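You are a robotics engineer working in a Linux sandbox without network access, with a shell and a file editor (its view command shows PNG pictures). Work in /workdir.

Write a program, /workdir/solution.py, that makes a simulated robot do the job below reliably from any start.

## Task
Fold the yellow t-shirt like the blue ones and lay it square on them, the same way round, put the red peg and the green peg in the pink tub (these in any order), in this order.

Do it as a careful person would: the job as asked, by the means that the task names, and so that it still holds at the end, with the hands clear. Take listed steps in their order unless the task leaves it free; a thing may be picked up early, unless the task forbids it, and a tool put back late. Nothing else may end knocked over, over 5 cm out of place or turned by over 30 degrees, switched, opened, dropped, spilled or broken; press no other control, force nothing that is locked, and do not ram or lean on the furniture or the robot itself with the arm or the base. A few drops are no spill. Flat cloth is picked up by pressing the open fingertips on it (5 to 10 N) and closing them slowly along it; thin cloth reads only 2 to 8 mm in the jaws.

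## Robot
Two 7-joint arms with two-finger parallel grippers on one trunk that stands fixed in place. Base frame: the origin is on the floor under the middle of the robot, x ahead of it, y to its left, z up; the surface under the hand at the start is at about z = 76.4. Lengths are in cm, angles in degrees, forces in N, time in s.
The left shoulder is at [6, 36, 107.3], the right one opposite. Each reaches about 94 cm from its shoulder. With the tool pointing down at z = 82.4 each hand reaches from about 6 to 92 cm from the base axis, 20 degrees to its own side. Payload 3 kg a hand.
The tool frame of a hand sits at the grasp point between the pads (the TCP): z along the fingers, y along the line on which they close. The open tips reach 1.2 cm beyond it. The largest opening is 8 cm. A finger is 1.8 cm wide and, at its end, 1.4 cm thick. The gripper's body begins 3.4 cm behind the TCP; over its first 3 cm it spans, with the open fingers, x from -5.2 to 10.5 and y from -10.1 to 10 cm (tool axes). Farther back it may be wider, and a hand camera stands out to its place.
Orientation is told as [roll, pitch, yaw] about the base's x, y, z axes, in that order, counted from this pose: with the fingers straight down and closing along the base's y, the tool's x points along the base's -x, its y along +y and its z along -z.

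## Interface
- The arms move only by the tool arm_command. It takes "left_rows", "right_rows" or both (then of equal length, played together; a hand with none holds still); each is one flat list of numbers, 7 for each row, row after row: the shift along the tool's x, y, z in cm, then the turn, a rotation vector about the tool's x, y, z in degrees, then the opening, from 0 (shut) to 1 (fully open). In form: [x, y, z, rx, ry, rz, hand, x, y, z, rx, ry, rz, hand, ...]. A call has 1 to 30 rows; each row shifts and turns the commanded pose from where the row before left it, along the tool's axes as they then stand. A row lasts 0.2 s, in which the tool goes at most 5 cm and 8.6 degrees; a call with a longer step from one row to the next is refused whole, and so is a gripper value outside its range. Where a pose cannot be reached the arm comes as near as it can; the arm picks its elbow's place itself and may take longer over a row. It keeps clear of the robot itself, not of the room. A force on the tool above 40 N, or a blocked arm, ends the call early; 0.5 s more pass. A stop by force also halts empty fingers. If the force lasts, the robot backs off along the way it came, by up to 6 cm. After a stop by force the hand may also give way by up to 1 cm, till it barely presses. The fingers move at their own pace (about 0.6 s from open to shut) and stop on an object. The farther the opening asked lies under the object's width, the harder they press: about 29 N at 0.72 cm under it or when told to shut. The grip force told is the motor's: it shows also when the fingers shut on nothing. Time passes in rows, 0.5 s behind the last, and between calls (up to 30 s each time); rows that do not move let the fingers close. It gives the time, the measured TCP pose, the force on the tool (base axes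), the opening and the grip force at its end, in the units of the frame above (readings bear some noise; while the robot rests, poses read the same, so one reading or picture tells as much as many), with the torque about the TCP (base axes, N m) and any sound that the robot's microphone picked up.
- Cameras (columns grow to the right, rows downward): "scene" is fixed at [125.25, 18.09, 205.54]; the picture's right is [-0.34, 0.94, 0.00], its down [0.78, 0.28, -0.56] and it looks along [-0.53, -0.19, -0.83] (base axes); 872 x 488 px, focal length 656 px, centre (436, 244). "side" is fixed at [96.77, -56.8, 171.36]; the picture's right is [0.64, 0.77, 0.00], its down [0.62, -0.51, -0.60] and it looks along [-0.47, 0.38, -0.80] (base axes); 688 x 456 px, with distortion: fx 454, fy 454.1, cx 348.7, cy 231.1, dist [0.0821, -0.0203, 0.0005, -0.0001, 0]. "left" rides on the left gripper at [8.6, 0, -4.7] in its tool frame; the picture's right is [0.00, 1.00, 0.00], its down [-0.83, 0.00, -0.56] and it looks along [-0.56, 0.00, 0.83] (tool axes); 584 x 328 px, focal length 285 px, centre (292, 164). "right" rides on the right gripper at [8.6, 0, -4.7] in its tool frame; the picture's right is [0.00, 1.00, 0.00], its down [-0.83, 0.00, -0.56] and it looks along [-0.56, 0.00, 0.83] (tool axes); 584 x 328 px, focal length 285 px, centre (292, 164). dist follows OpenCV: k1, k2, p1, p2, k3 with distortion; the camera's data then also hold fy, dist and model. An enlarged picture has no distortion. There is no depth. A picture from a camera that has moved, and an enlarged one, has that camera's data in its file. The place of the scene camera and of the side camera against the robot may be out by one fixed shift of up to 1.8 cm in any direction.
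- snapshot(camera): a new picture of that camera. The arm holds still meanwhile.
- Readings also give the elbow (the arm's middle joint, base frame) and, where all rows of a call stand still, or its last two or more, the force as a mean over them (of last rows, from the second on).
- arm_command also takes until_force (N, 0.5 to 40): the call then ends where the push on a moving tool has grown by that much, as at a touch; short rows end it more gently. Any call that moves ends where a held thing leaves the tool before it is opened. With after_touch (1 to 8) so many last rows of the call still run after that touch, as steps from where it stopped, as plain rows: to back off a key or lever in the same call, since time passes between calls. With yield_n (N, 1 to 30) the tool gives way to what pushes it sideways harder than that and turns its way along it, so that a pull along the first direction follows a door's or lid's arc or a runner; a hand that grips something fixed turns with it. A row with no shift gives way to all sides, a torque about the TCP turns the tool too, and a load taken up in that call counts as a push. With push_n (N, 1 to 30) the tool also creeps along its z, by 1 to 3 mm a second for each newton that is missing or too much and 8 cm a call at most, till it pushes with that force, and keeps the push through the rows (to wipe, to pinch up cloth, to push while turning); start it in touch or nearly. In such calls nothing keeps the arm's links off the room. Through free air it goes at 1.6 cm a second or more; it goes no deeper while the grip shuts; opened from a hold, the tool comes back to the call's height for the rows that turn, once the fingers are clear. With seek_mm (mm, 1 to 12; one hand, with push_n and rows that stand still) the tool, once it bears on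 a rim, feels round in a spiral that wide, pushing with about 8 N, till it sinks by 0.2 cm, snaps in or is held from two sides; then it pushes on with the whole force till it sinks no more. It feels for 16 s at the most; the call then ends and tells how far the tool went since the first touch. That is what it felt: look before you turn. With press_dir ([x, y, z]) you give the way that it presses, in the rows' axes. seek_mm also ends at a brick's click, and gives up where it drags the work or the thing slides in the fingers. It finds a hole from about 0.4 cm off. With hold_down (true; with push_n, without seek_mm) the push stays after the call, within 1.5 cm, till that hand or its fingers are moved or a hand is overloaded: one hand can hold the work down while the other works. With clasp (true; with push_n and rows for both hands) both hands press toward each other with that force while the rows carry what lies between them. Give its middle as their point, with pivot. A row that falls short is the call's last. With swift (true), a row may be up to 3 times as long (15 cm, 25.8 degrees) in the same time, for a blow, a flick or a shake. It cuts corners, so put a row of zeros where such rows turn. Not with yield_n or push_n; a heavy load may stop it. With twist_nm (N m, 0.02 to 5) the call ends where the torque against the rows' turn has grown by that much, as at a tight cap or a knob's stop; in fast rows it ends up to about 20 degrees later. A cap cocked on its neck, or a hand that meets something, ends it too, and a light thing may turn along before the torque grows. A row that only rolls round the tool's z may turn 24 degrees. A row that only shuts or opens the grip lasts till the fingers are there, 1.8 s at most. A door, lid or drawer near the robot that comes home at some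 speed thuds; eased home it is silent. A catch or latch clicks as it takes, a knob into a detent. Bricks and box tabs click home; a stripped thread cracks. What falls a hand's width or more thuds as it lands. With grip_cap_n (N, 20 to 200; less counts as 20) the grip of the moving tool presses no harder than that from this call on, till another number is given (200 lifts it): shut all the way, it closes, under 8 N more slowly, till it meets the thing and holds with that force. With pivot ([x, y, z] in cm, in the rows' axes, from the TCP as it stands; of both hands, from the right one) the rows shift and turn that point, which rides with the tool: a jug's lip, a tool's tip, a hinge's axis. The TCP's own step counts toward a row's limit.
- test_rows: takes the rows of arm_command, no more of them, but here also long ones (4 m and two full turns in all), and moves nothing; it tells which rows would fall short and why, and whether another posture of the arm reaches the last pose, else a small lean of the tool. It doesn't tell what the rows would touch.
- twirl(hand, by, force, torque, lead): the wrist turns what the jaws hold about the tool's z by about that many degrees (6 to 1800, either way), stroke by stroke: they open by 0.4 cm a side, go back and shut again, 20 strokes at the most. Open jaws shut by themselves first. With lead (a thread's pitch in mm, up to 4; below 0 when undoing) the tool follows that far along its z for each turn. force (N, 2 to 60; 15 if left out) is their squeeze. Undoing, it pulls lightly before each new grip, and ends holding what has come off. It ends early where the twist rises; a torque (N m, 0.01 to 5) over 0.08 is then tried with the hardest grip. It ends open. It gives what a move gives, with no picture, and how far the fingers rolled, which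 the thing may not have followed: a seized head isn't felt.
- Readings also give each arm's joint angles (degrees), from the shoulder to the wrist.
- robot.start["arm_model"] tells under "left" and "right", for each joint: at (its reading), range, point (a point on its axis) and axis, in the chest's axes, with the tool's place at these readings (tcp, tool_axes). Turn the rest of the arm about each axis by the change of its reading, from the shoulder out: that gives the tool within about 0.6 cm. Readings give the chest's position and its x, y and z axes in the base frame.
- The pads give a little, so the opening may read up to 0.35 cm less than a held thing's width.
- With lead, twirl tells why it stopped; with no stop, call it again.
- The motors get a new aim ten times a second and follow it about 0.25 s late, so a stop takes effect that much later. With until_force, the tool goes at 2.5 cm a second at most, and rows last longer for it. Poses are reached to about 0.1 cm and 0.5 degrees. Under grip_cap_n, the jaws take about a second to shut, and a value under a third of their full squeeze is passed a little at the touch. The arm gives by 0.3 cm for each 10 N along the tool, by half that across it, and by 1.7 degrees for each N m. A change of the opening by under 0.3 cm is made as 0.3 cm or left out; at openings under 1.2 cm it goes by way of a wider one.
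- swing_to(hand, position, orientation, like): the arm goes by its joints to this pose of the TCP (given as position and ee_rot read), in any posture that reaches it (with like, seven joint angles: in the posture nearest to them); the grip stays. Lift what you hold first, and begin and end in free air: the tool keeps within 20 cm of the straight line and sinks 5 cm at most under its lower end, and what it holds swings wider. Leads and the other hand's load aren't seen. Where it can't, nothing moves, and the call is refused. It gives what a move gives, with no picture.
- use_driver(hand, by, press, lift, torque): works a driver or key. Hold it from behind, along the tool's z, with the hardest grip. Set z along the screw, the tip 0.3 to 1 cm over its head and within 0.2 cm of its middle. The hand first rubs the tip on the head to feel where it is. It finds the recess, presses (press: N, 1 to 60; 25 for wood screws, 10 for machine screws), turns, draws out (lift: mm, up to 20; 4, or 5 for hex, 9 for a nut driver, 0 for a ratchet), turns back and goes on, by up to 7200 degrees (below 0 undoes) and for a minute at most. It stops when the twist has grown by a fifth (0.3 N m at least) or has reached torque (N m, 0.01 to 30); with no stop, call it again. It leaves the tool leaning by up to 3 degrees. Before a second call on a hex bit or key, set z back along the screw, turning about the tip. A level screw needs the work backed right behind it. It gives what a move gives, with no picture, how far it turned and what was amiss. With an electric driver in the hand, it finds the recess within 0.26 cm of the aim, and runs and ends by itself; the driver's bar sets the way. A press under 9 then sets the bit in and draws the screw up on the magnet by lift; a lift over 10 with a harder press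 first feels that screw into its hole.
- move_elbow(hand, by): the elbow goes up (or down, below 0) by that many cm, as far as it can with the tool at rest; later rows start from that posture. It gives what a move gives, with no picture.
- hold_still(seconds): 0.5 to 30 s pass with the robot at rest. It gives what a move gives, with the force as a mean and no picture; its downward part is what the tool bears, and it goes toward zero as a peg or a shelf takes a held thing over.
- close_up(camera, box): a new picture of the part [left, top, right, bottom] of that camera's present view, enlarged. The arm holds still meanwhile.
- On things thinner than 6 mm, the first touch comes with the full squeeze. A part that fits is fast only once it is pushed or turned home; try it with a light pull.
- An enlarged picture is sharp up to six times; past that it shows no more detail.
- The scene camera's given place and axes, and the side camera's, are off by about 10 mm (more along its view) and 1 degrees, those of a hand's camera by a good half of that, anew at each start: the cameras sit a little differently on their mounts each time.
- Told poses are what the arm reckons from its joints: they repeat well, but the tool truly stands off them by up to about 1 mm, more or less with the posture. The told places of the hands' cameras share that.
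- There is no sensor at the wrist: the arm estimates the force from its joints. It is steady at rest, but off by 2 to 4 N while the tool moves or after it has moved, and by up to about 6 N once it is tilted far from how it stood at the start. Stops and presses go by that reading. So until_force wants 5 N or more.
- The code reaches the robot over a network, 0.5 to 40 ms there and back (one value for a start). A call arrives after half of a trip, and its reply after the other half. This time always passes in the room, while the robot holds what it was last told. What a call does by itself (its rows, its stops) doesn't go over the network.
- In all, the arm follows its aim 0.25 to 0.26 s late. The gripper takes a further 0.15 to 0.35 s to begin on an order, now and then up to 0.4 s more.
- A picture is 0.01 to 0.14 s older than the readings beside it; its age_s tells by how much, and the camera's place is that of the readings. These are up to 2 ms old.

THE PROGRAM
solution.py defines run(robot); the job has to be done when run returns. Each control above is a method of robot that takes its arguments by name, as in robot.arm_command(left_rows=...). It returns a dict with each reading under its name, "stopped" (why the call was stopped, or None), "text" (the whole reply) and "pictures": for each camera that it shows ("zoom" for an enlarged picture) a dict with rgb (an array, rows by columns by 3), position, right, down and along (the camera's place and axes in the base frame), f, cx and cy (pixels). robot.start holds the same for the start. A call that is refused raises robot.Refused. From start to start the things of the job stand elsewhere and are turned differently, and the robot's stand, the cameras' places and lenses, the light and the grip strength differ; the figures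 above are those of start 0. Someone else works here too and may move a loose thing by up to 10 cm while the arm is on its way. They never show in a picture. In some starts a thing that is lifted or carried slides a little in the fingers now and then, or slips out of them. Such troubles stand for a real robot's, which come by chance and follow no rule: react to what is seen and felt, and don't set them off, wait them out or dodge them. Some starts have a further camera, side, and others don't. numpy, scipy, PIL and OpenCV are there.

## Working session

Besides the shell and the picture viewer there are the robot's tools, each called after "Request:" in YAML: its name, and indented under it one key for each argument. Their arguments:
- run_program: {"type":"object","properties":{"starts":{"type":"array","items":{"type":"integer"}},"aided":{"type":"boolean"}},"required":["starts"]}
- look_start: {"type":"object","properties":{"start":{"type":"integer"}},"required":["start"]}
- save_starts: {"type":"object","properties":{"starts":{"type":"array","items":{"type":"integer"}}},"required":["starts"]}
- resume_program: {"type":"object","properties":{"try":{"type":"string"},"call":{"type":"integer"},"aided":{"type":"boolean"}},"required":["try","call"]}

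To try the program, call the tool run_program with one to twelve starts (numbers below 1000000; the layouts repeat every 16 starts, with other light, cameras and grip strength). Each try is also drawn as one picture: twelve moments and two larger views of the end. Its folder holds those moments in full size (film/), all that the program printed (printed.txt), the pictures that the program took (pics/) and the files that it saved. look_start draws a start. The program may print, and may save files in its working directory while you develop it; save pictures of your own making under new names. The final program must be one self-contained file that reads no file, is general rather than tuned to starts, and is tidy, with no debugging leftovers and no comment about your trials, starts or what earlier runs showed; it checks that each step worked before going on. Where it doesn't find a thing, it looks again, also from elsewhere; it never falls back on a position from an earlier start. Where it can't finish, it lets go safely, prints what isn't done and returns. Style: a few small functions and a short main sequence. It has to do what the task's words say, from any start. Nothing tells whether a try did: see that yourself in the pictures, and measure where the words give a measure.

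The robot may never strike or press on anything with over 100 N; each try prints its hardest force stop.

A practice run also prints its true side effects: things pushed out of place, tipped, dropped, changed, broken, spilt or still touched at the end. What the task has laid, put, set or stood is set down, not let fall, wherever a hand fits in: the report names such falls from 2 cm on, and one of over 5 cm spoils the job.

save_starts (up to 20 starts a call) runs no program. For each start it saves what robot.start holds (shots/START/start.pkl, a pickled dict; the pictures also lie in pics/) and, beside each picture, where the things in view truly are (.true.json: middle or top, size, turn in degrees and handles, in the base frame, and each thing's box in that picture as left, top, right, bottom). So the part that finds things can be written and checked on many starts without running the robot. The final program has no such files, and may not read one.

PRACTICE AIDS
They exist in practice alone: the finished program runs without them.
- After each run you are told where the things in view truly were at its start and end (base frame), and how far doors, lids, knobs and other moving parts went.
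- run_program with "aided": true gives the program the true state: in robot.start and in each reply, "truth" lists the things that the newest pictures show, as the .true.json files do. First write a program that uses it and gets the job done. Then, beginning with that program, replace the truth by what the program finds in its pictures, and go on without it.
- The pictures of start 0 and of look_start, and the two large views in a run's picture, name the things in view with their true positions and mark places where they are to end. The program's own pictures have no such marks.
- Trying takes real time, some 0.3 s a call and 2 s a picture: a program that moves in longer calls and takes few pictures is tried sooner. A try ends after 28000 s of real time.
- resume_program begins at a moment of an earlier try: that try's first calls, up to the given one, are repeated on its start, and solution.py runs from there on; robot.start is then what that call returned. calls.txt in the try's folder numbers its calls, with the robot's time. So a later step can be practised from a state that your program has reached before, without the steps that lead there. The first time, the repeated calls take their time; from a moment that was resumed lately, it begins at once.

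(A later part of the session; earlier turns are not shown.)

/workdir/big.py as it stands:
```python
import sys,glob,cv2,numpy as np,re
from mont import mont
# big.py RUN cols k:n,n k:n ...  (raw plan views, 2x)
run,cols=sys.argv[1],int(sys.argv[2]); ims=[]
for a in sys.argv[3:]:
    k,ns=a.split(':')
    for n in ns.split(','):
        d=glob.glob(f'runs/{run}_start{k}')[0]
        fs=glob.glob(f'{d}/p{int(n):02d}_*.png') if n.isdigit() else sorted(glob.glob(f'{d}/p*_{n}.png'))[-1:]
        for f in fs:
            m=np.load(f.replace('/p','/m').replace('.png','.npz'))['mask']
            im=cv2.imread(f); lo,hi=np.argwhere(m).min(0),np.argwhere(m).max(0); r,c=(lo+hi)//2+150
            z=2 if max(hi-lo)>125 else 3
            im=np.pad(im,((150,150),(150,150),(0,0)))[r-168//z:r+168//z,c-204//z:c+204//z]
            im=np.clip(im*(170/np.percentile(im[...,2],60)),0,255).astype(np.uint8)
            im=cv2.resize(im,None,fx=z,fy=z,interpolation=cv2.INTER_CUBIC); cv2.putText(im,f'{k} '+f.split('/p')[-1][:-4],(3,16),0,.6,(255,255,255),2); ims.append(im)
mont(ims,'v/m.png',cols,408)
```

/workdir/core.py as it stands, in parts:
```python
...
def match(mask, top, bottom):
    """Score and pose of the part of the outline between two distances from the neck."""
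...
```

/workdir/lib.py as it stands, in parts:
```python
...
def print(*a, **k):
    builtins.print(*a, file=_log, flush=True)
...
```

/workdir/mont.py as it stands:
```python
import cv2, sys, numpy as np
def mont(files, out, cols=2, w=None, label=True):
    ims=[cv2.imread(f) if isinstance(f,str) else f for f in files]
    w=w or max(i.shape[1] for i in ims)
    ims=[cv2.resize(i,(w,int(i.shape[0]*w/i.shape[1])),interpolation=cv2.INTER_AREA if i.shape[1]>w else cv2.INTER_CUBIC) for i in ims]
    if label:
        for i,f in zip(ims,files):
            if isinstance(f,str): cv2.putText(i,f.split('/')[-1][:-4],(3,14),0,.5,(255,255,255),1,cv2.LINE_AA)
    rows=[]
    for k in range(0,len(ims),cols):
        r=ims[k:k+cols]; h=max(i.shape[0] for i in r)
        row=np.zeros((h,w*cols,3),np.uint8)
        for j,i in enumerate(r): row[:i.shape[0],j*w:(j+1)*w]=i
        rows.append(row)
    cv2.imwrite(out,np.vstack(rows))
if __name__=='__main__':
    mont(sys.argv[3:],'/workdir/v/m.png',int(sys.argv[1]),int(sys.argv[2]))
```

Request:
run_program:
  starts: [16,17,18,19,20,21,23,24,27,28,29,31]
  aided: true

```text
start 16: the program ran to its end; ended at 366 s after 139 calls; force stops 0; side effects: none; picture: runs/022_start16/film.png
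truly, at the start (base frame, cm): yellow t-shirt middle [55.1, -58.7, 78.6], its own corners (two of the hem, then the upper outer ends) [[49.8, -60.3, 76.7], [55.6, -58.1, 76.6], [57.5, -65.2, 76.5], [52.3, -46.7, 76.6]], the middle of its top edge [60.1, -55.8, 76.6], 22% lying open; red peg middle [75.8, 27.3, 78.0], turned 8.0 degrees; pink tub top [73.7, 36.3, 77.6], turned -69.0 degrees; green peg middle [73.8, 19.5, 78.0], turned -11.0 degrees; folded blue t-shirt middle [54.6, 28.5, 80.3], turned -81.0 degrees; folded blue t-shirt middle [54.8, 28.3, 78.2], turned -84.0 degrees; washing board middle [62.0, 29.0, 76.8], turned -82.0 degrees; peg tub middle [73.7, 36.3, 79.2], turned -69.0 degrees; right tool box catch middle [78.8, -47.7, 89.6], turned to 0.0 degrees (shut 0.0, open 100.0)
truly, at the end (base frame, cm): yellow t-shirt middle [52.2, 28.7, 82.9], its own corners (two of the hem, then the upper outer ends) [[58.7, 32.8, 82.3], [58.3, 22.9, 82.0], [57.9, 22.9, 81.5], [56.6, 29.4, 82.5]], the middle of its top edge [63.1, 31.3, 81.5], 31% lying open; red peg middle [75.8, 27.3, 78.0], turned 8.0 degrees; pink tub top [73.7, 36.3, 77.6], turned -69.0 degrees; green peg middle [73.8, 19.5, 78.0], turned -11.0 degrees; folded blue t-shirt middle [54.6, 28.5, 80.3], turned -81.0 degrees; folded blue t-shirt middle [54.8, 28.3, 78.2], turned -84.0 degrees; washing board middle [62.0, 29.0, 76.8], turned -82.0 degrees; peg tub middle [73.7, 36.3, 79.2], turned -69.0 degrees
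truly, parts that move: right tool box catch turns from 0 (shut) to 100 (open) degrees: 0 at the start, 0 to 0 on the way, 0 at the end; tool box lid turns from 0 (shut) to 105 (open) degrees: -0 at the start, -0 to -0 on the way, -0 at the end; left tool box catch turns from 0 (shut) to 100 (open) degrees: 0 at the start, 0 to 0 on the way, 0 at the end

start 17: the program ran to its end; ended at 301 s after 137 calls; force stops 0; side effects: none; picture: runs/022_start17/film.png
truly, at the start (base frame, cm): yellow t-shirt middle [41.2, -52.5, 78.6], its own corners (two of the hem, then the upper outer ends) [[36.4, -55.3, 76.7], [41.5, -51.9, 76.6], [45.1, -58.3, 76.5], [35.6, -41.5, 76.6]], the middle of its top edge [45.4, -48.5, 76.6], 22% lying open; red peg middle [67.5, 37.2, 78.0], turned -156.0 degrees; pink tub top [64.0, 47.1, 77.6], turned -79.0 degrees; green peg middle [64.9, 27.5, 77.8], turned -86.0 degrees; right tool box catch middle [68.8, -37.7, 89.6], turned to 0.0 degrees (shut 0.0, open 100.0); folded blue t-shirt middle [44.6, 37.5, 80.3], turned -77.0 degrees; folded blue t-shirt middle [44.8, 37.3, 78.2], turned -80.0 degrees; washing board middle [52.0, 38.5, 76.8], turned -79.0 degrees; peg tub middle [64.0, 47.1, 79.2], turned -79.0 degrees; tool box lid middle [80.0, -48.7, 93.0], turned to -0.0 degrees (shut 0.0, open 105.0); left tool box catch middle [91.2, -37.7, 89.6], turned to 0.0 degrees (shut 0.0, open 100.0); spray bottle trigger middle [101.7, -26.6, 98.9], turned to -0.0 degrees (shut 0.0, open 20.0); tool box middle [80.0, -49.0, 82.5], turned -180.0 degrees
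truly, at the end (base frame, cm): yellow t-shirt middle [42.3, 36.9, 83.0], its own corners (two of the hem, then the upper outer ends) [[50.9, 42.9, 81.9], [49.4, 36.8, 83.2], [46.8, 38.5, 82.1], [47.3, 32.2, 84.0]], the middle of its top edge [53.1, 38.8, 81.5], 26% lying open; red peg middle [63.9, 47.2, 78.4], turned 107.0 degrees; pink tub top [64.0, 47.0, 77.6], turned -79.0 degrees; green peg middle [65.0, 47.2, 80.0], turned -158.0 degrees; folded blue t-shirt middle [44.6, 37.5, 80.3], turned -77.0 degrees; folded blue t-shirt middle [44.8, 37.3, 78.2], turned -80.0 degrees; washing board middle [52.0, 38.5, 76.8], turned -79.0 degrees; right tool box catch middle [68.8, -37.7, 89.6], turned to 0.0 degrees (shut 0.0, open 100.0); peg tub middle [64.0, 47.0, 79.2], turned -79.0 degrees
truly, parts that move: right tool box catch turns from 0 (shut) to 100 (open) degrees: 0 at the start, 0 to 0 on the way, 0 at the end; tool box lid turns from 0 (shut) to 105 (open) degrees: -0 at the start, -0 to -0 on the way, -0 at the end; left tool box catch turns from 0 (shut) to 100 (open) degrees: 0 at the start, 0 to 0 on the way, 0 at the end; spray bottle trigger turns from 0 (shut) to 20 (open) degrees: -0 at the start, -0 to -0 on the way, -0 at the end

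start 18: the program ran to its end; ended at 371 s after 135 calls; force stops 0; side effects: none; picture: runs/022_start18/film.png
truly, at the start (base frame, cm): yellow t-shirt middle [44.5, -51.7, 78.6], its own corners (two of the hem, then the upper outer ends) [[39.1, -53.0, 76.7], [45.1, -51.3, 76.6], [46.4, -58.5, 76.5], [42.7, -39.6, 76.5]], the middle of its top edge [49.8, -49.3, 76.6], 22% lying open; red peg middle [66.3, 21.3, 77.2], turned -9.0 degrees; pink tub top [65.5, 41.0, 77.6], turned -90.0 degrees; green peg middle [66.6, 32.0, 78.0], turned 145.0 degrees; right tool box catch middle [68.8, -37.7, 89.6], turned to 0.0 degrees (shut 0.0, open 100.0); washing board middle [52.0, 35.0, 76.8], turned -90.0 degrees; peg tub middle [65.5, 41.0, 79.2], turned -90.0 degrees; folded blue t-shirt middle [44.6, 35.5, 80.3], turned -89.0 degrees; folded blue t-shirt middle [44.5, 34.7, 78.2], turned -91.0 degrees; tool box lid middle [80.0, -48.7, 93.0], turned to -0.0 degrees (shut 0.0, open 105.0); left tool box catch middle [91.2, -37.7, 89.6], turned to 0.0 degrees (shut 0.0, open 100.0); spray bottle trigger middle [101.7, -26.6, 98.9], turned to -0.0 degrees (shut 0.0, open 20.0); tool box middle [80.0, -49.0, 82.5], turned 180.0 degrees
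truly, at the end (base frame, cm): yellow t-shirt middle [42.8, 35.9, 82.5], its own corners (two of the hem, then the upper outer ends) [[50.6, 48.1, 77.3], [51.4, 31.9, 82.0], [47.4, 36.5, 82.3], [47.6, 32.0, 83.5]], the middle of its top edge [54.0, 36.4, 81.5], 29% lying open; red peg middle [66.3, 21.6, 77.2], turned -10.0 degrees; pink tub top [65.5, 41.0, 77.6], turned -90.0 degrees; green peg middle [66.6, 32.0, 78.0], turned 145.0 degrees; folded blue t-shirt middle [44.6, 35.5, 80.3], turned -89.0 degrees; folded blue t-shirt middle [44.5, 34.7, 78.2], turned -91.0 degrees; washing board middle [52.0, 35.0, 76.8], turned -90.0 degrees; right tool box catch middle [68.8, -37.7, 89.6], turned to 0.0 degrees (shut 0.0, open 100.0); peg tub middle [65.5, 41.0, 79.2], turned -90.0 degrees
truly, parts that move: right tool box catch turns from 0 (shut) to 100 (open) degrees: 0 at the start, 0 to 0 on the way, 0 at the end; tool box lid turns from 0 (shut) to 105 (open) degrees: -0 at the start, -0 to -0 on the way, -0 at the end; left tool box catch turns from 0 (shut) to 100 (open) degrees: 0 at the start, 0 to 0 on the way, 0 at the end; spray bottle trigger turns from 0 (shut) to 20 (open) degrees: -0 at the start, -0 to -0 on the way, -0 at the end

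start 19: the program ran to its end; ended at 332 s after 122 calls; force stops 1, the hardest at 40 N; side effects: none; picture: runs/022_start19/film.png
truly, at the start (base frame, cm): yellow t-shirt middle [46.5, -57.2, 78.6], its own corners (two of the hem, then the upper outer ends) [[41.5, -59.7, 76.7], [46.9, -56.6, 76.6], [50.0, -63.3, 76.5], [41.8, -45.9, 76.6]], the middle of its top edge [51.0, -53.6, 76.6], 22% lying open; red peg middle [70.5, 26.5, 78.0], turned 0.0 degrees; pink tub top [70.5, 36.0, 77.6], turned -90.0 degrees; green peg middle [70.5, 21.5, 78.0], turned 0.0 degrees; folded blue t-shirt middle [49.6, 30.5, 80.3], turned -89.0 degrees; right tool box catch middle [73.8, -42.7, 89.6], turned to 0.0 degrees (shut 0.0, open 100.0); washing board middle [57.0, 30.0, 76.8], turned -90.0 degrees; folded blue t-shirt middle [49.5, 29.7, 78.2], turned -91.0 degrees; peg tub middle [70.5, 36.0, 79.2], turned -90.0 degrees; tool box lid middle [85.0, -53.7, 93.0], turned to -0.0 degrees (shut 0.0, open 105.0)
truly, at the end (base frame, cm): yellow t-shirt middle [45.7, -6.3, 78.1], its own corners (two of the hem, then the upper outer ends) [[52.4, -17.7, 76.6], [38.3, -21.3, 76.6], [45.1, -5.2, 79.6], [47.6, -16.6, 80.4]], the middle of its top edge [50.7, 7.9, 78.0], 35% lying open; red peg middle [70.5, 26.5, 78.0], turned 0.0 degrees; pink tub top [70.5, 36.0, 77.6], turned -90.0 degrees; green peg middle [70.5, 21.5, 78.0], turned 0.0 degrees; folded blue t-shirt middle [49.6, 30.5, 80.3], turned -89.0 degrees; folded blue t-shirt middle [49.5, 29.7, 78.2], turned -91.0 degrees; right tool box catch middle [73.8, -42.7, 89.6], turned to 0.0 degrees (shut 0.0, open 100.0)
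truly, parts that move: right tool box catch turns from 0 (shut) to 100 (open) degrees: 0 at the start, 0 to 0 on the way, 0 at the end; tool box lid turns from 0 (shut) to 105 (open) degrees: -0 at the start, -0 to -0 on the way, -0 at the end; left tool box catch turns from 0 (shut) to 100 (open) degrees: 0 at the start, 0 to 0 on the way, 0 at the end; spray bottle trigger turns from 0 (shut) to 20 (open) degrees: -0 at the start, -0 to -0 on the way, -0 at the end
Not done: folding the t-shirt onto the pile, putting the pegs in the tub (the t-shirt would not fold neatly onto the pile).

start 20: the program ran to its end; ended at 308 s after 135 calls; force stops 0; side effects: none; picture: runs/022_start20/film.png
truly, at the start (base frame, cm): yellow t-shirt middle [48.5, -46.5, 78.6], its own corners (two of the hem, then the upper outer ends) [[43.1, -47.9, 76.7], [49.0, -45.9, 76.6], [50.7, -53.1, 76.5], [46.1, -34.4, 76.6]], the middle of its top edge [53.6, -43.8, 76.6], 22% lying open; red peg middle [70.5, 36.5, 78.0], turned 0.0 degrees; pink tub top [70.5, 46.0, 77.6], turned -90.0 degrees; green peg middle [67.7, 31.0, 78.0], turned 91.0 degrees; right tool box catch middle [73.8, -32.7, 89.6], turned to 0.0 degrees (shut 0.0, open 100.0); folded blue t-shirt middle [49.6, 40.5, 80.3], turned -89.0 degrees; folded blue t-shirt middle [49.5, 39.7, 78.2], turned -91.0 degrees; washing board middle [57.0, 40.0, 76.8], turned -90.0 degrees; peg tub middle [70.5, 46.0, 79.2], turned -90.0 degrees; tool box lid middle [85.0, -43.7, 93.0], turned to -0.0 degrees (shut 0.0, open 105.0); left tool box catch middle [96.2, -32.7, 89.6], turned to 0.0 degrees (shut 0.0, open 100.0)
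truly, at the end (base frame, cm): yellow t-shirt middle [47.3, 40.3, 83.0], its own corners (two of the hem, then the upper outer ends) [[57.2, 43.6, 81.9], [55.7, 39.9, 82.8], [49.7, 40.7, 83.0], [52.5, 36.4, 84.6]], the middle of its top edge [58.6, 38.3, 81.5], 26% lying open; red peg middle [70.4, 45.9, 78.4], turned -70.0 degrees; pink tub top [70.5, 46.0, 77.6], turned -90.0 degrees; green peg middle [71.0, 46.1, 80.0], turned 21.0 degrees; folded blue t-shirt middle [49.6, 40.5, 80.3], turned -89.0 degrees; folded blue t-shirt middle [49.5, 39.7, 78.2], turned -91.0 degrees; washing board middle [57.0, 40.0, 76.8], turned -90.0 degrees
truly, parts that move: right tool box catch turns from 0 (shut) to 100 (open) degrees: 0 at the start, 0 to 0 on the way, 0 at the end; tool box lid turns from 0 (shut) to 105 (open) degrees: -0 at the start, -0 to -0 on the way, -0 at the end; left tool box catch turns from 0 (shut) to 100 (open) degrees: 0 at the start, 0 to 0 on the way, 0 at the end

start 21: the program ran to its end; ended at 305 s after 133 calls; force stops 0; side effects: none; picture: runs/022_start21/film.png
truly, at the start (base frame, cm): yellow t-shirt middle [39.8, -40.8, 78.6], its own corners (two of the hem, then the upper outer ends) [[34.3, -41.7, 76.7], [40.3, -40.4, 76.6], [41.2, -47.7, 76.5], [38.7, -28.6, 76.6]], the middle of its top edge [45.2, -38.7, 76.6], 22% lying open; red peg middle [62.9, 33.4, 78.0], turned 90.0 degrees; pink tub top [60.5, 46.0, 77.6], turned -90.0 degrees; green peg middle [56.7, 27.1, 77.8], turned 51.0 degrees; right tool box catch middle [63.8, -32.7, 89.6], turned to 0.0 degrees (shut 0.0, open 100.0); tool box lid middle [75.0, -43.7, 93.0], turned to -0.0 degrees (shut 0.0, open 105.0); left tool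 box catch middle [86.2, -32.7, 89.6], turned to 0.0 degrees (shut 0.0, open 100.0); folded blue t-shirt middle [39.6, 40.5, 80.3], turned -89.0 degrees; spray bottle trigger middle [96.7, -21.6, 98.9], turned to -0.0 degrees (shut 0.0, open 20.0); washing board middle [47.0, 40.0, 76.8], turned -90.0 degrees; folded blue t-shirt middle [39.5, 39.7, 78.2], turned -91.0 degrees; peg tub middle [60.5, 46.0, 79.2], turned -90.0 degrees; tool box middle [75.0, -44.0, 82.5], turned 180.0 degrees; spray bottle middle [98.0, -25.0, 89.9], turned -70.0 degrees
truly, at the end (base frame, cm): yellow t-shirt middle [37.7, 40.2, 82.8], its own corners (two of the hem, then the upper outer ends) [[46.2, 45.2, 81.7], [45.3, 32.9, 81.8], [41.6, 34.2, 83.1], [43.7, 38.2, 83.0]], the middle of its top edge [48.8, 41.5, 81.5], 30% lying open; red peg middle [60.4, 46.1, 78.4], turned 118.0 degrees; pink tub top [60.5, 46.0, 77.6], turned -90.0 degrees; green peg middle [61.4, 46.4, 80.0], turned -149.0 degrees; folded blue t-shirt middle [39.6, 40.5, 80.3], turned -89.0 degrees; folded blue t-shirt middle [39.5, 39.7, 78.2], turned -91.0 degrees; washing board middle [47.0, 40.0, 76.8], turned -90.0 degrees; right tool box catch middle [63.8, -32.7, 89.6], turned to 0.0 degrees (shut 0.0, open 100.0); peg tub middle [60.5, 46.0, 79.2], turned -90.0 degrees; tool box lid middle [75.0, -43.7, 93.0], turned to -0.0 degrees (shut 0.0, open 105.0)
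truly, parts that move: right tool box catch turns from 0 (shut) to 100 (open) degrees: 0 at the start, 0 to 0 on the way, 0 at the end; tool box lid turns from 0 (shut) to 105 (open) degrees: -0 at the start, -0 to -0 on the way, -0 at the end; left tool box catch turns from 0 (shut) to 100 (open) degrees: 0 at the start, 0 to 0 on the way, 0 at the end; spray bottle trigger turns from 0 (shut) to 20 (open) degrees: -0 at the start, -0 to -0 on the way, -0 at the end

start 23: the program ran to its end; ended at 370 s after 131 calls; force stops 0; side effects: none; picture: runs/022_start23/film.png
truly, at the start (base frame, cm): yellow t-shirt middle [40.6, -86.7, 78.6], its own corners (two of the hem, then the upper outer ends) [[35.1, -87.7, 76.7], [41.1, -86.2, 76.6], [42.3, -93.5, 76.5], [39.2, -74.4, 76.6]], the middle of its top edge [45.9, -84.4, 76.6], 22% lying open; red peg middle [60.5, -3.5, 78.0], turned 0.0 degrees; pink tub top [60.5, 6.0, 77.6], turned -90.0 degrees; green peg middle [62.7, -11.1, 78.0], turned 56.0 degrees; folded blue t-shirt middle [39.6, 0.5, 80.3], turned -89.0 degrees; folded blue t-shirt middle [39.5, -0.3, 78.2], turned -91.0 degrees; washing board middle [47.0, 0.0, 76.8], turned -90.0 degrees; peg tub middle [60.5, 6.0, 79.2], turned -90.0 degrees; right tool box catch middle [63.8, -72.7, 89.6], turned to 0.0 degrees (shut 0.0, open 100.0)
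truly, at the end (base frame, cm): yellow t-shirt middle [38.4, -44.3, 77.8], its own corners (two of the hem, then the upper outer ends) [[42.5, -37.9, 78.6], [34.7, -24.7, 77.3], [35.0, -56.1, 79.5], [41.0, -57.9, 76.5]], the middle of its top edge [44.2, -59.4, 76.5], 33% lying open; red peg middle [60.5, -3.5, 78.0], turned 0.0 degrees; pink tub top [60.5, 6.0, 77.6], turned -90.0 degrees; green peg middle [62.7, -11.1, 78.0], turned 56.0 degrees; right tool box catch middle [63.8, -72.7, 89.6], turned to 0.0 degrees (shut 0.0, open 100.0)
truly, parts that move: right tool box catch turns from 0 (shut) to 100 (open) degrees: 0 at the start, 0 to 0 on the way, 0 at the end; tool box lid turns from 0 (shut) to 105 (open) degrees: -0 at the start, -0 to -0 on the way, -0 at the end; left tool box catch turns from 0 (shut) to 100 (open) degrees: 0 at the start, 0 to 0 on the way, 0 at the end; spray bottle trigger turns from 0 (shut) to 20 (open) degrees: -0 at the start, -0 to -0 on the way, -0 at the end
Not done: folding the t-shirt onto the pile, putting the pegs in the tub (the t-shirt would not fold neatly onto the pile).

start 24: the program ran to its end; ended at 308 s after 133 calls; force stops 0; side effects: none; picture: runs/022_start24/film.png
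truly, at the start (base frame, cm): yellow t-shirt middle [48.7, -39.2, 78.6], its own corners (two of the hem, then the upper outer ends) [[43.3, -40.5, 76.7], [49.3, -38.8, 76.6], [50.6, -46.0, 76.5], [46.9, -27.1, 76.6]], the middle of its top edge [54.0, -36.8, 76.6], 22% lying open; red peg middle [72.7, 34.6, 78.0], turned 154.0 degrees; pink tub top [70.3, 44.2, 77.6], turned -89.0 degrees; green peg middle [70.0, 27.1, 78.0], turned 154.0 degrees; folded blue t-shirt middle [49.5, 38.3, 80.3], turned -88.0 degrees; folded blue t-shirt middle [49.5, 37.6, 78.2], turned -90.0 degrees; washing board middle [56.9, 38.0, 76.8], turned -89.0 degrees; right tool box catch middle [73.8, -32.7, 89.6], turned to 0.0 degrees (shut 0.0, open 100.0); peg tub middle [70.3, 44.2, 79.2], turned -89.0 degrees
truly, at the end (base frame, cm): yellow t-shirt middle [47.2, 38.6, 83.1], its own corners (two of the hem, then the upper outer ends) [[52.9, 43.3, 82.4], [52.6, 33.3, 82.1], [51.4, 36.5, 82.6], [53.8, 35.1, 83.2]], the middle of its top edge [58.8, 40.0, 81.5], 30% lying open; red peg middle [70.2, 44.4, 78.4], turned 120.0 degrees; pink tub top [70.3, 44.2, 77.6], turned -89.0 degrees; green peg middle [70.6, 44.3, 80.0], turned 30.0 degrees; folded blue t-shirt middle [49.5, 38.3, 80.3], turned -88.0 degrees; folded blue t-shirt middle [49.5, 37.6, 78.2], turned -90.0 degrees; washing board middle [56.9, 38.0, 76.8], turned -89.0 degrees
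truly, parts that move: right tool box catch turns from 0 (shut) to 100 (open) degrees: 0 at the start, 0 to 0 on the way, 0 at the end; tool box lid turns from 0 (shut) to 105 (open) degrees: -0 at the start, -0 to -0 on the way, -0 at the end; left tool box catch turns from 0 (shut) to 100 (open) degrees: 0 at the start, 0 to 0 on the way, 0 at the end; spray bottle trigger turns from 0 (shut) to 20 (open) degrees: -0 at the start, -0 to -0 on the way, -0 at the end

start 27: the program ran to its end; ended at 377 s after 162 calls; force stops 0; side effects: none; picture: runs/022_start27/film.png
truly, at the start (base frame, cm): yellow t-shirt middle [51.4, -46.3, 78.6], its own corners (two of the hem, then the upper outer ends) [[47.2, -50.0, 76.7], [51.6, -45.7, 76.6], [56.3, -51.3, 76.5], [43.8, -36.6, 76.6]], the middle of its top edge [54.7, -41.7, 76.6], 22% lying open; red peg middle [75.1, 32.8, 78.0], turned -4.0 degrees; pink tub top [75.8, 42.3, 77.6], turned -94.0 degrees; green peg middle [74.7, 23.4, 77.8], turned -79.0 degrees; folded blue t-shirt middle [54.6, 38.2, 80.3], turned -93.0 degrees; folded blue t-shirt middle [54.4, 37.1, 78.2], turned -95.0 degrees; washing board middle [61.9, 37.2, 76.8], turned -94.0 degrees; peg tub middle [75.8, 42.3, 79.2], turned -94.0 degrees; right tool box catch middle [78.8, -37.7, 89.6], turned to 0.0 degrees (shut 0.0, open 100.0)
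truly, at the end (base frame, cm): yellow t-shirt middle [52.5, 38.2, 83.2], its own corners (two of the hem, then the upper outer ends) [[63.4, 43.5, 81.5], [59.6, 36.1, 83.3], [55.9, 36.5, 84.5], [56.4, 32.7, 84.9]], the middle of its top edge [64.2, 39.0, 81.5], 28% lying open; red peg middle [75.7, 42.2, 78.4], turned 118.0 degrees; pink tub top [75.8, 42.3, 77.6], turned -94.0 degrees; green peg middle [75.7, 42.0, 80.0], turned -152.0 degrees; folded blue t-shirt middle [54.6, 38.3, 80.3], turned -93.0 degrees; folded blue t-shirt middle [54.4, 37.1, 78.2], turned -95.0 degrees
truly, parts that move: right tool box catch turns from 0 (shut) to 100 (open) degrees: 0 at the start, 0 to 0 on the way, 0 at the end; tool box lid turns from 0 (shut) to 105 (open) degrees: -0 at the start, -0 to -0 on the way, -0 at the end; left tool box catch turns from 0 (shut) to 100 (open) degrees: 0 at the start, 0 to 0 on the way, 0 at the end; spray bottle trigger turns from 0 (shut) to 20 (open) degrees: -0 at the start, -0 to -0 on the way, -0 at the end

start 28: the program ran to its end; ended at 349 s after 138 calls; force stops 0; side effects: none; picture: runs/022_start28/film.png
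truly, at the start (base frame, cm): yellow t-shirt middle [54.5, -49.9, 78.6], its own corners (two of the hem, then the upper outer ends) [[49.3, -51.9, 76.7], [54.9, -49.4, 76.6], [57.3, -56.4, 76.5], [50.9, -38.2, 76.6]], the middle of its top edge [59.3, -46.8, 76.6], 22% lying open; red peg middle [80.5, 26.5, 78.0], turned 0.0 degrees; pink tub top [80.5, 36.0, 77.6], turned -90.0 degrees; green peg middle [79.2, 18.7, 78.0], turned -63.0 degrees; folded blue t-shirt middle [59.6, 30.5, 80.3], turned -89.0 degrees; folded blue t-shirt middle [59.5, 29.6, 78.2], turned -91.0 degrees; washing board middle [67.0, 30.0, 76.8], turned -90.0 degrees; peg tub middle [80.5, 36.0, 79.2], turned -90.0 degrees; right tool box catch middle [83.8, -42.7, 89.6], turned to 0.0 degrees (shut 0.0, open 100.0)
truly, at the end (base frame, cm): yellow t-shirt middle [71.3, -7.3, 77.6], its own corners (two of the hem, then the upper outer ends) [[70.4, -27.0, 77.2], [68.5, -25.8, 76.7], [68.6, 3.8, 77.4], [67.6, -10.2, 79.1]], the middle of its top edge [77.6, 10.7, 79.8], 44% lying open; red peg middle [80.5, 26.5, 78.0], turned 0.0 degrees; pink tub top [80.5, 36.0, 77.6], turned -90.0 degrees; green peg middle [79.2, 18.7, 78.0], turned -63.0 degrees; folded blue t-shirt middle [59.6, 30.5, 80.3], turned -89.0 degrees
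truly, parts that move: right tool box catch turns from 0 (shut) to 100 (open) degrees: 0 at the start, 0 to 0 on the way, 0 at the end; tool box lid turns from 0 (shut) to 105 (open) degrees: -0 at the start, -0 to -0 on the way, -0 at the end; left tool box catch turns from 0 (shut) to 100 (open) degrees: 0 at the start, 0 to 0 on the way, 0 at the end; spray bottle trigger turns from 0 (shut) to 20 (open) degrees: -0 at the start, -0 to -0 on the way, -0 at the end
Not done: folding the t-shirt onto the pile, putting the pegs in the tub (the t-shirt would not fold neatly onto the pile).

start 29: the program ran to its end; ended at 339 s after 127 calls; force stops 0; side effects: none; picture: runs/022_start29/film.png
truly, at the start (base frame, cm): yellow t-shirt middle [35.6, -77.7, 78.6], its own corners (two of the hem, then the upper outer ends) [[30.4, -79.7, 76.7], [36.0, -77.2, 76.6], [38.4, -84.2, 76.5], [32.0, -66.0, 76.6]], the middle of its top edge [40.4, -74.6, 76.6], 22% lying open; red peg middle [60.3, 5.6, 78.0], turned -2.0 degrees; pink tub top [61.9, 14.9, 77.6], turned -174.0 degrees; green peg middle [56.7, -2.1, 78.0], turned -3.0 degrees; right tool box catch middle [63.8, -62.7, 89.6], turned to 0.0 degrees (shut 0.0, open 100.0); folded blue t-shirt middle [39.5, 10.4, 80.3], turned -91.0 degrees; folded blue t-shirt middle [39.4, 9.4, 78.2], turned -93.0 degrees; washing board middle [46.9, 9.6, 76.8], turned -92.0 degrees; peg tub middle [61.9, 14.9, 79.2], turned -174.0 degrees
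truly, at the end (base frame, cm): yellow t-shirt middle [39.5, -35.4, 77.8], its own corners (two of the hem, then the upper outer ends) [[34.2, -18.4, 76.6], [39.2, -13.4, 79.3], [35.8, -46.7, 78.4], [41.7, -46.5, 79.3]], the middle of its top edge [40.7, -51.9, 77.4], 42% lying open; red peg middle [60.3, 5.6, 78.0], turned -2.0 degrees; pink tub top [61.9, 14.9, 77.6], turned -174.0 degrees; green peg middle [56.7, -2.1, 78.0], turned -3.0 degrees; right tool box catch middle [63.8, -62.7, 89.6], turned to 0.0 degrees (shut 0.0, open 100.0)
truly, parts that move: right tool box catch turns from 0 (shut) to 100 (open) degrees: 0 at the start, 0 to 0 on the way, 0 at the end; tool box lid turns from 0 (shut) to 105 (open) degrees: -0 at the start, -0 to -0 on the way, -0 at the end; left tool box catch turns from 0 (shut) to 100 (open) degrees: 0 at the start, 0 to 0 on the way, 0 at the end; spray bottle trigger turns from 0 (shut) to 20 (open) degrees: -0 at the start, -0 to -0 on the way, -0 at the end
Not done: folding the t-shirt onto the pile, putting the pegs in the tub (the t-shirt would not fold neatly onto the pile).

start 31: the program ran to its end; ended at 298 s after 132 calls; force stops 0; side effects: none; picture: runs/022_start31/film.png
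truly, at the start (base frame, cm): yellow t-shirt middle [52.8, -48.2, 78.6], its own corners (two of the hem, then the upper outer ends) [[48.0, -51.1, 76.7], [53.1, -47.6, 76.6], [56.7, -54.0, 76.5], [47.1, -37.3, 76.5]], the middle of its top edge [56.9, -44.2, 76.6], 22% lying open; red peg middle [75.5, 31.5, 78.0], turned 0.0 degrees; pink tub top [75.5, 41.0, 77.6], turned -90.0 degrees; green peg middle [74.0, 23.8, 78.0], turned 133.0 degrees; folded blue t-shirt middle [54.6, 35.5, 80.3], turned -89.0 degrees; folded blue t-shirt middle [54.5, 34.7, 78.2], turned -91.0 degrees; right tool box catch middle [78.8, -37.7, 89.6], turned to 0.0 degrees (shut 0.0, open 100.0); washing board middle [62.0, 35.0, 76.8], turned -90.0 degrees; peg tub middle [75.5, 41.0, 79.2], turned -90.0 degrees
truly, at the end (base frame, cm): yellow t-shirt middle [53.2, 35.6, 82.8], its own corners (two of the hem, then the upper outer ends) [[63.2, 38.1, 82.5], [61.2, 32.7, 82.8], [56.8, 35.7, 81.8], [57.2, 30.3, 83.9]], the middle of its top edge [64.3, 36.2, 81.6], 25% lying open; red peg middle [76.7, 39.7, 78.4], turned 129.0 degrees; pink tub top [76.3, 40.2, 77.6], turned -91.0 degrees; green peg middle [76.6, 40.4, 80.0], turned 38.0 degrees; folded blue t-shirt middle [54.7, 35.5, 80.3], turned -89.0 degrees; folded blue t-shirt middle [54.6, 34.7, 78.2], turned -91.0 degrees
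truly, parts that move: right tool box catch turns from 0 (shut) to 100 (open) degrees: 0 at the start, 0 to 0 on the way, 0 at the end; tool box lid turns from 0 (shut) to 105 (open) degrees: -0 at the start, -0 to -0 on the way, -0 at the end
```

```bash
cd /workdir; rm -rf src_022; cp -r src src_022; cat > digest.py <<'E'
import sys,glob,re
run=sys.argv[1]; verbose=len(sys.argv)>2
for d in sorted(glob.glob(f'runs/{run}_*'), key=lambda d:int(d.split('start')[1])):
    out=[]; extra=[]; real=0
    for l in open(d+'/log.txt'):
        m=re.match(r'\s+\[d\d+_(\w+)\]',l)
        if m and m[1] not in ('survey','cut','tub'): out.append(m[1])
        if 'MISSED' in l: out.append('miss')
        if l.startswith('TROUBLE'): out.append('!'+l[8:].strip()[-28:]+'!')
        if 'out of reach, appr' in l: out.append('short')
        if re.search(r'left the|slipped|out of the',l): out.append('SLIP')
        if l.startswith('   no plan'): out.append('np')
        m=re.search(r'real (\d+)',l); real=m[1] if m else real
        if l.startswith('   strip') or l.startswith('   stacked'): extra.append(re.sub(r'(\.\d)\d+',r'\1',l.split(' pile ')[0].rstrip()).replace(', ',' '))
    s=' '.join(out); s=re.sub(r'(np ?)+',lambda m:f'np{m[0].count("np")} ',s)
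    print(d.split('start')[1],real,s)
    if verbose: print('\n'.join(extra))
E
python3 digest.py 022 v; python3 big.py 022 5 16:stacked 17:stacked 18:stacked 20:stacked 21:stacked 24:stacked 27:stacked 31:stacked 19:stacked 28:stacked
```

```text
16 2660 trail trail tips SLIP trail trail tips tips side side first strip SLIP stacked
   strip [73.2  6.8 57.3  1. ] [[9.9 9.9 9.3 9.3 8.5] [-9.6 -10.1 -10.1 -9.0 -8.2]] print [ 3.3 -0.4] len 43.6
   stacked [[10.7 10.9 10.9 10.8 10.6 10.5 10.2 10.1 10.1] [-9.3 -10.8 -11.5 -11.5 -11.3 -10.7 -10.4 -10.1 -10.0]] down 0.7 23.5 print [3.9 0. ]
17 2129 trail trail tips side side first SLIP strip stacked peg peg
   strip [60.8 16.2 60.9  1. ] [[8.5 8.2 8.2 8.2 8.2] [-7.9 -8.3 -8.4 -8.5 -8.3]] print [0.4 0.3] len 43.7
   stacked [[9.1 9.4 9.2 9.0 8.9 8.5 8.5 8.4 8.6] [-8.9 -8.7 -8.7 -8.6 -8.6 -8.7 -8.8 -9.0 -9.0]] down 1.2 23.3 print [-0.   1.3]
18 2668 trail trail tips trail tips np22 trail tips SLIP side first strip stacked
   strip [62.6 13.9 59.5  1. ] [[8.9 8.6 8.5 8.6 8.6] [-8.3 -8.4 -9.0 -9.0 -8.5]] print [0.3 0. ] len 44.0
   stacked [[10.5 11.0 11.0 10.8 10.2 9.8 9.5 9.2 9.2] [-10.0 -9.8 -9.8 -9.2 -9.2 -9.0 -9.0 -9.0 -8.8]] down 0.3 23.3 print [0.5 0.7]
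19 2598 trail trail tips !pose is now the measured one! trail trail tips trail trail trail trail !e t-shirt would not lie flat!

20 2101 trail trail tips SLIP side side SLIP first strip stacked peg peg
   strip [66.4 21.  60.2  1. ] [[8.2 8.2 8.4 8.5 8.6] [-7.8 -8.4 -8.9 -8.6 -8.2]] print [-0.2  1.2] len 44.5
   stacked [[8.8 8.8 8.5 8.5 8.2 8.2 8.2 8.2 8.5] [-9.2 -9.5 -9.5 -9.5 -9.5 -9.5 -9.3 -9.0 -8.8]] down 0.8 23.5 print [-1.2  2.4]
21 2141 trail trail tips side side first strip stacked peg peg
   strip [58.4 20.1 60.9  1. ] [[8.3 9.1 10.1 10.3 9.1] [-8.6 -9.6 -9.8 -9.8 -9.3]] print [2.5 0. ] len 43.3
   stacked [[10.2 10.2 10.3 10.0 9.9 9.9 9.7 9.8 9.8] [-10.4 -11.1 -11.0 -11.0 -11.1 -11.1 -10.8 -10.3 -10.0]] down 0.4 23.6 print [2.  0.6]
23 2673 trail trail tips trail trail tips np21 tips trail tips np1 trail trail !e t-shirt would not lie flat!

24 2078 trail trail tips side side first strip stacked peg peg
   strip [67.9 17.  58.7  1. ] [[9.1 9.0 8.7 8.9 8.2] [-9.0 -9.5 -9.4 -8.5 -7.7]] print [ 2.9 -1.1] len 43.5
   stacked [[10.4 10.4 10.4 10.4 10.4 10.1 9.6 9.4 8.9] [-9.1 -10.1 -10.6 -10.6 -10.4 -10.1 -9.9 -9.9 -9.4]] down 0.5 23.8 print [ 3.1 -0. ]
27 2531 trail trail trail tips SLIP trail tips side SLIP first strip stacked peg peg
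   strip [72.1 15.8 58.4  1. ] [[8.8 8.9 8.9 8.8 8.4] [-7.9 -9.5 -9.6 -8.7 -8.2]] print [1.5 0.5] len 43.7
   stacked [[9.6 10.0 10.0 9.9 9.8 9.4 9.3 9.2 9.1] [-10.0 -10.1 -10.1 -9.7 -9.6 -9.5 -9.6 -9.9 -9.4]] down 0.5 23.2 print [1.2 1.2]
28 2580 trail trail tips side side first strip short short short short short short !a pose was out of reach! short trail short trail tips !e t-shirt would not lie flat!
   strip [77.2 10.5 59.6  1. ] [[8.8 8.7 8.9 8.7 8.8] [-8.4 -8.9 -9.3 -8.8 -8.5]] print [1.5 0.3] len 43.5
29 2561 trail SLIP !pose is now the measured one! SLIP trail trail tips tips side side SLIP !pose is now the measured one! SLIP trail trail trail !e t-shirt would not lie flat!

31 2071 trail trail tips side side first strip SLIP stacked peg peg
   strip [72.  15.6 59.6  1. ] [[8.4 8.1 8.1 8.2 8.0] [-7.7 -8.3 -8.6 -8.1 -8.1]] print [1.  0.6] len 43.8
   stacked [[9.6 9.6 9.4 9.1 8.9 8.6 8.4 8.4 8.4] [-7.9 -8.4 -8.6 -8.6 -8.6 -8.6 -8.4 -8.4 -8.4]] down 0.2 22.7 print [1.  1.3]
```

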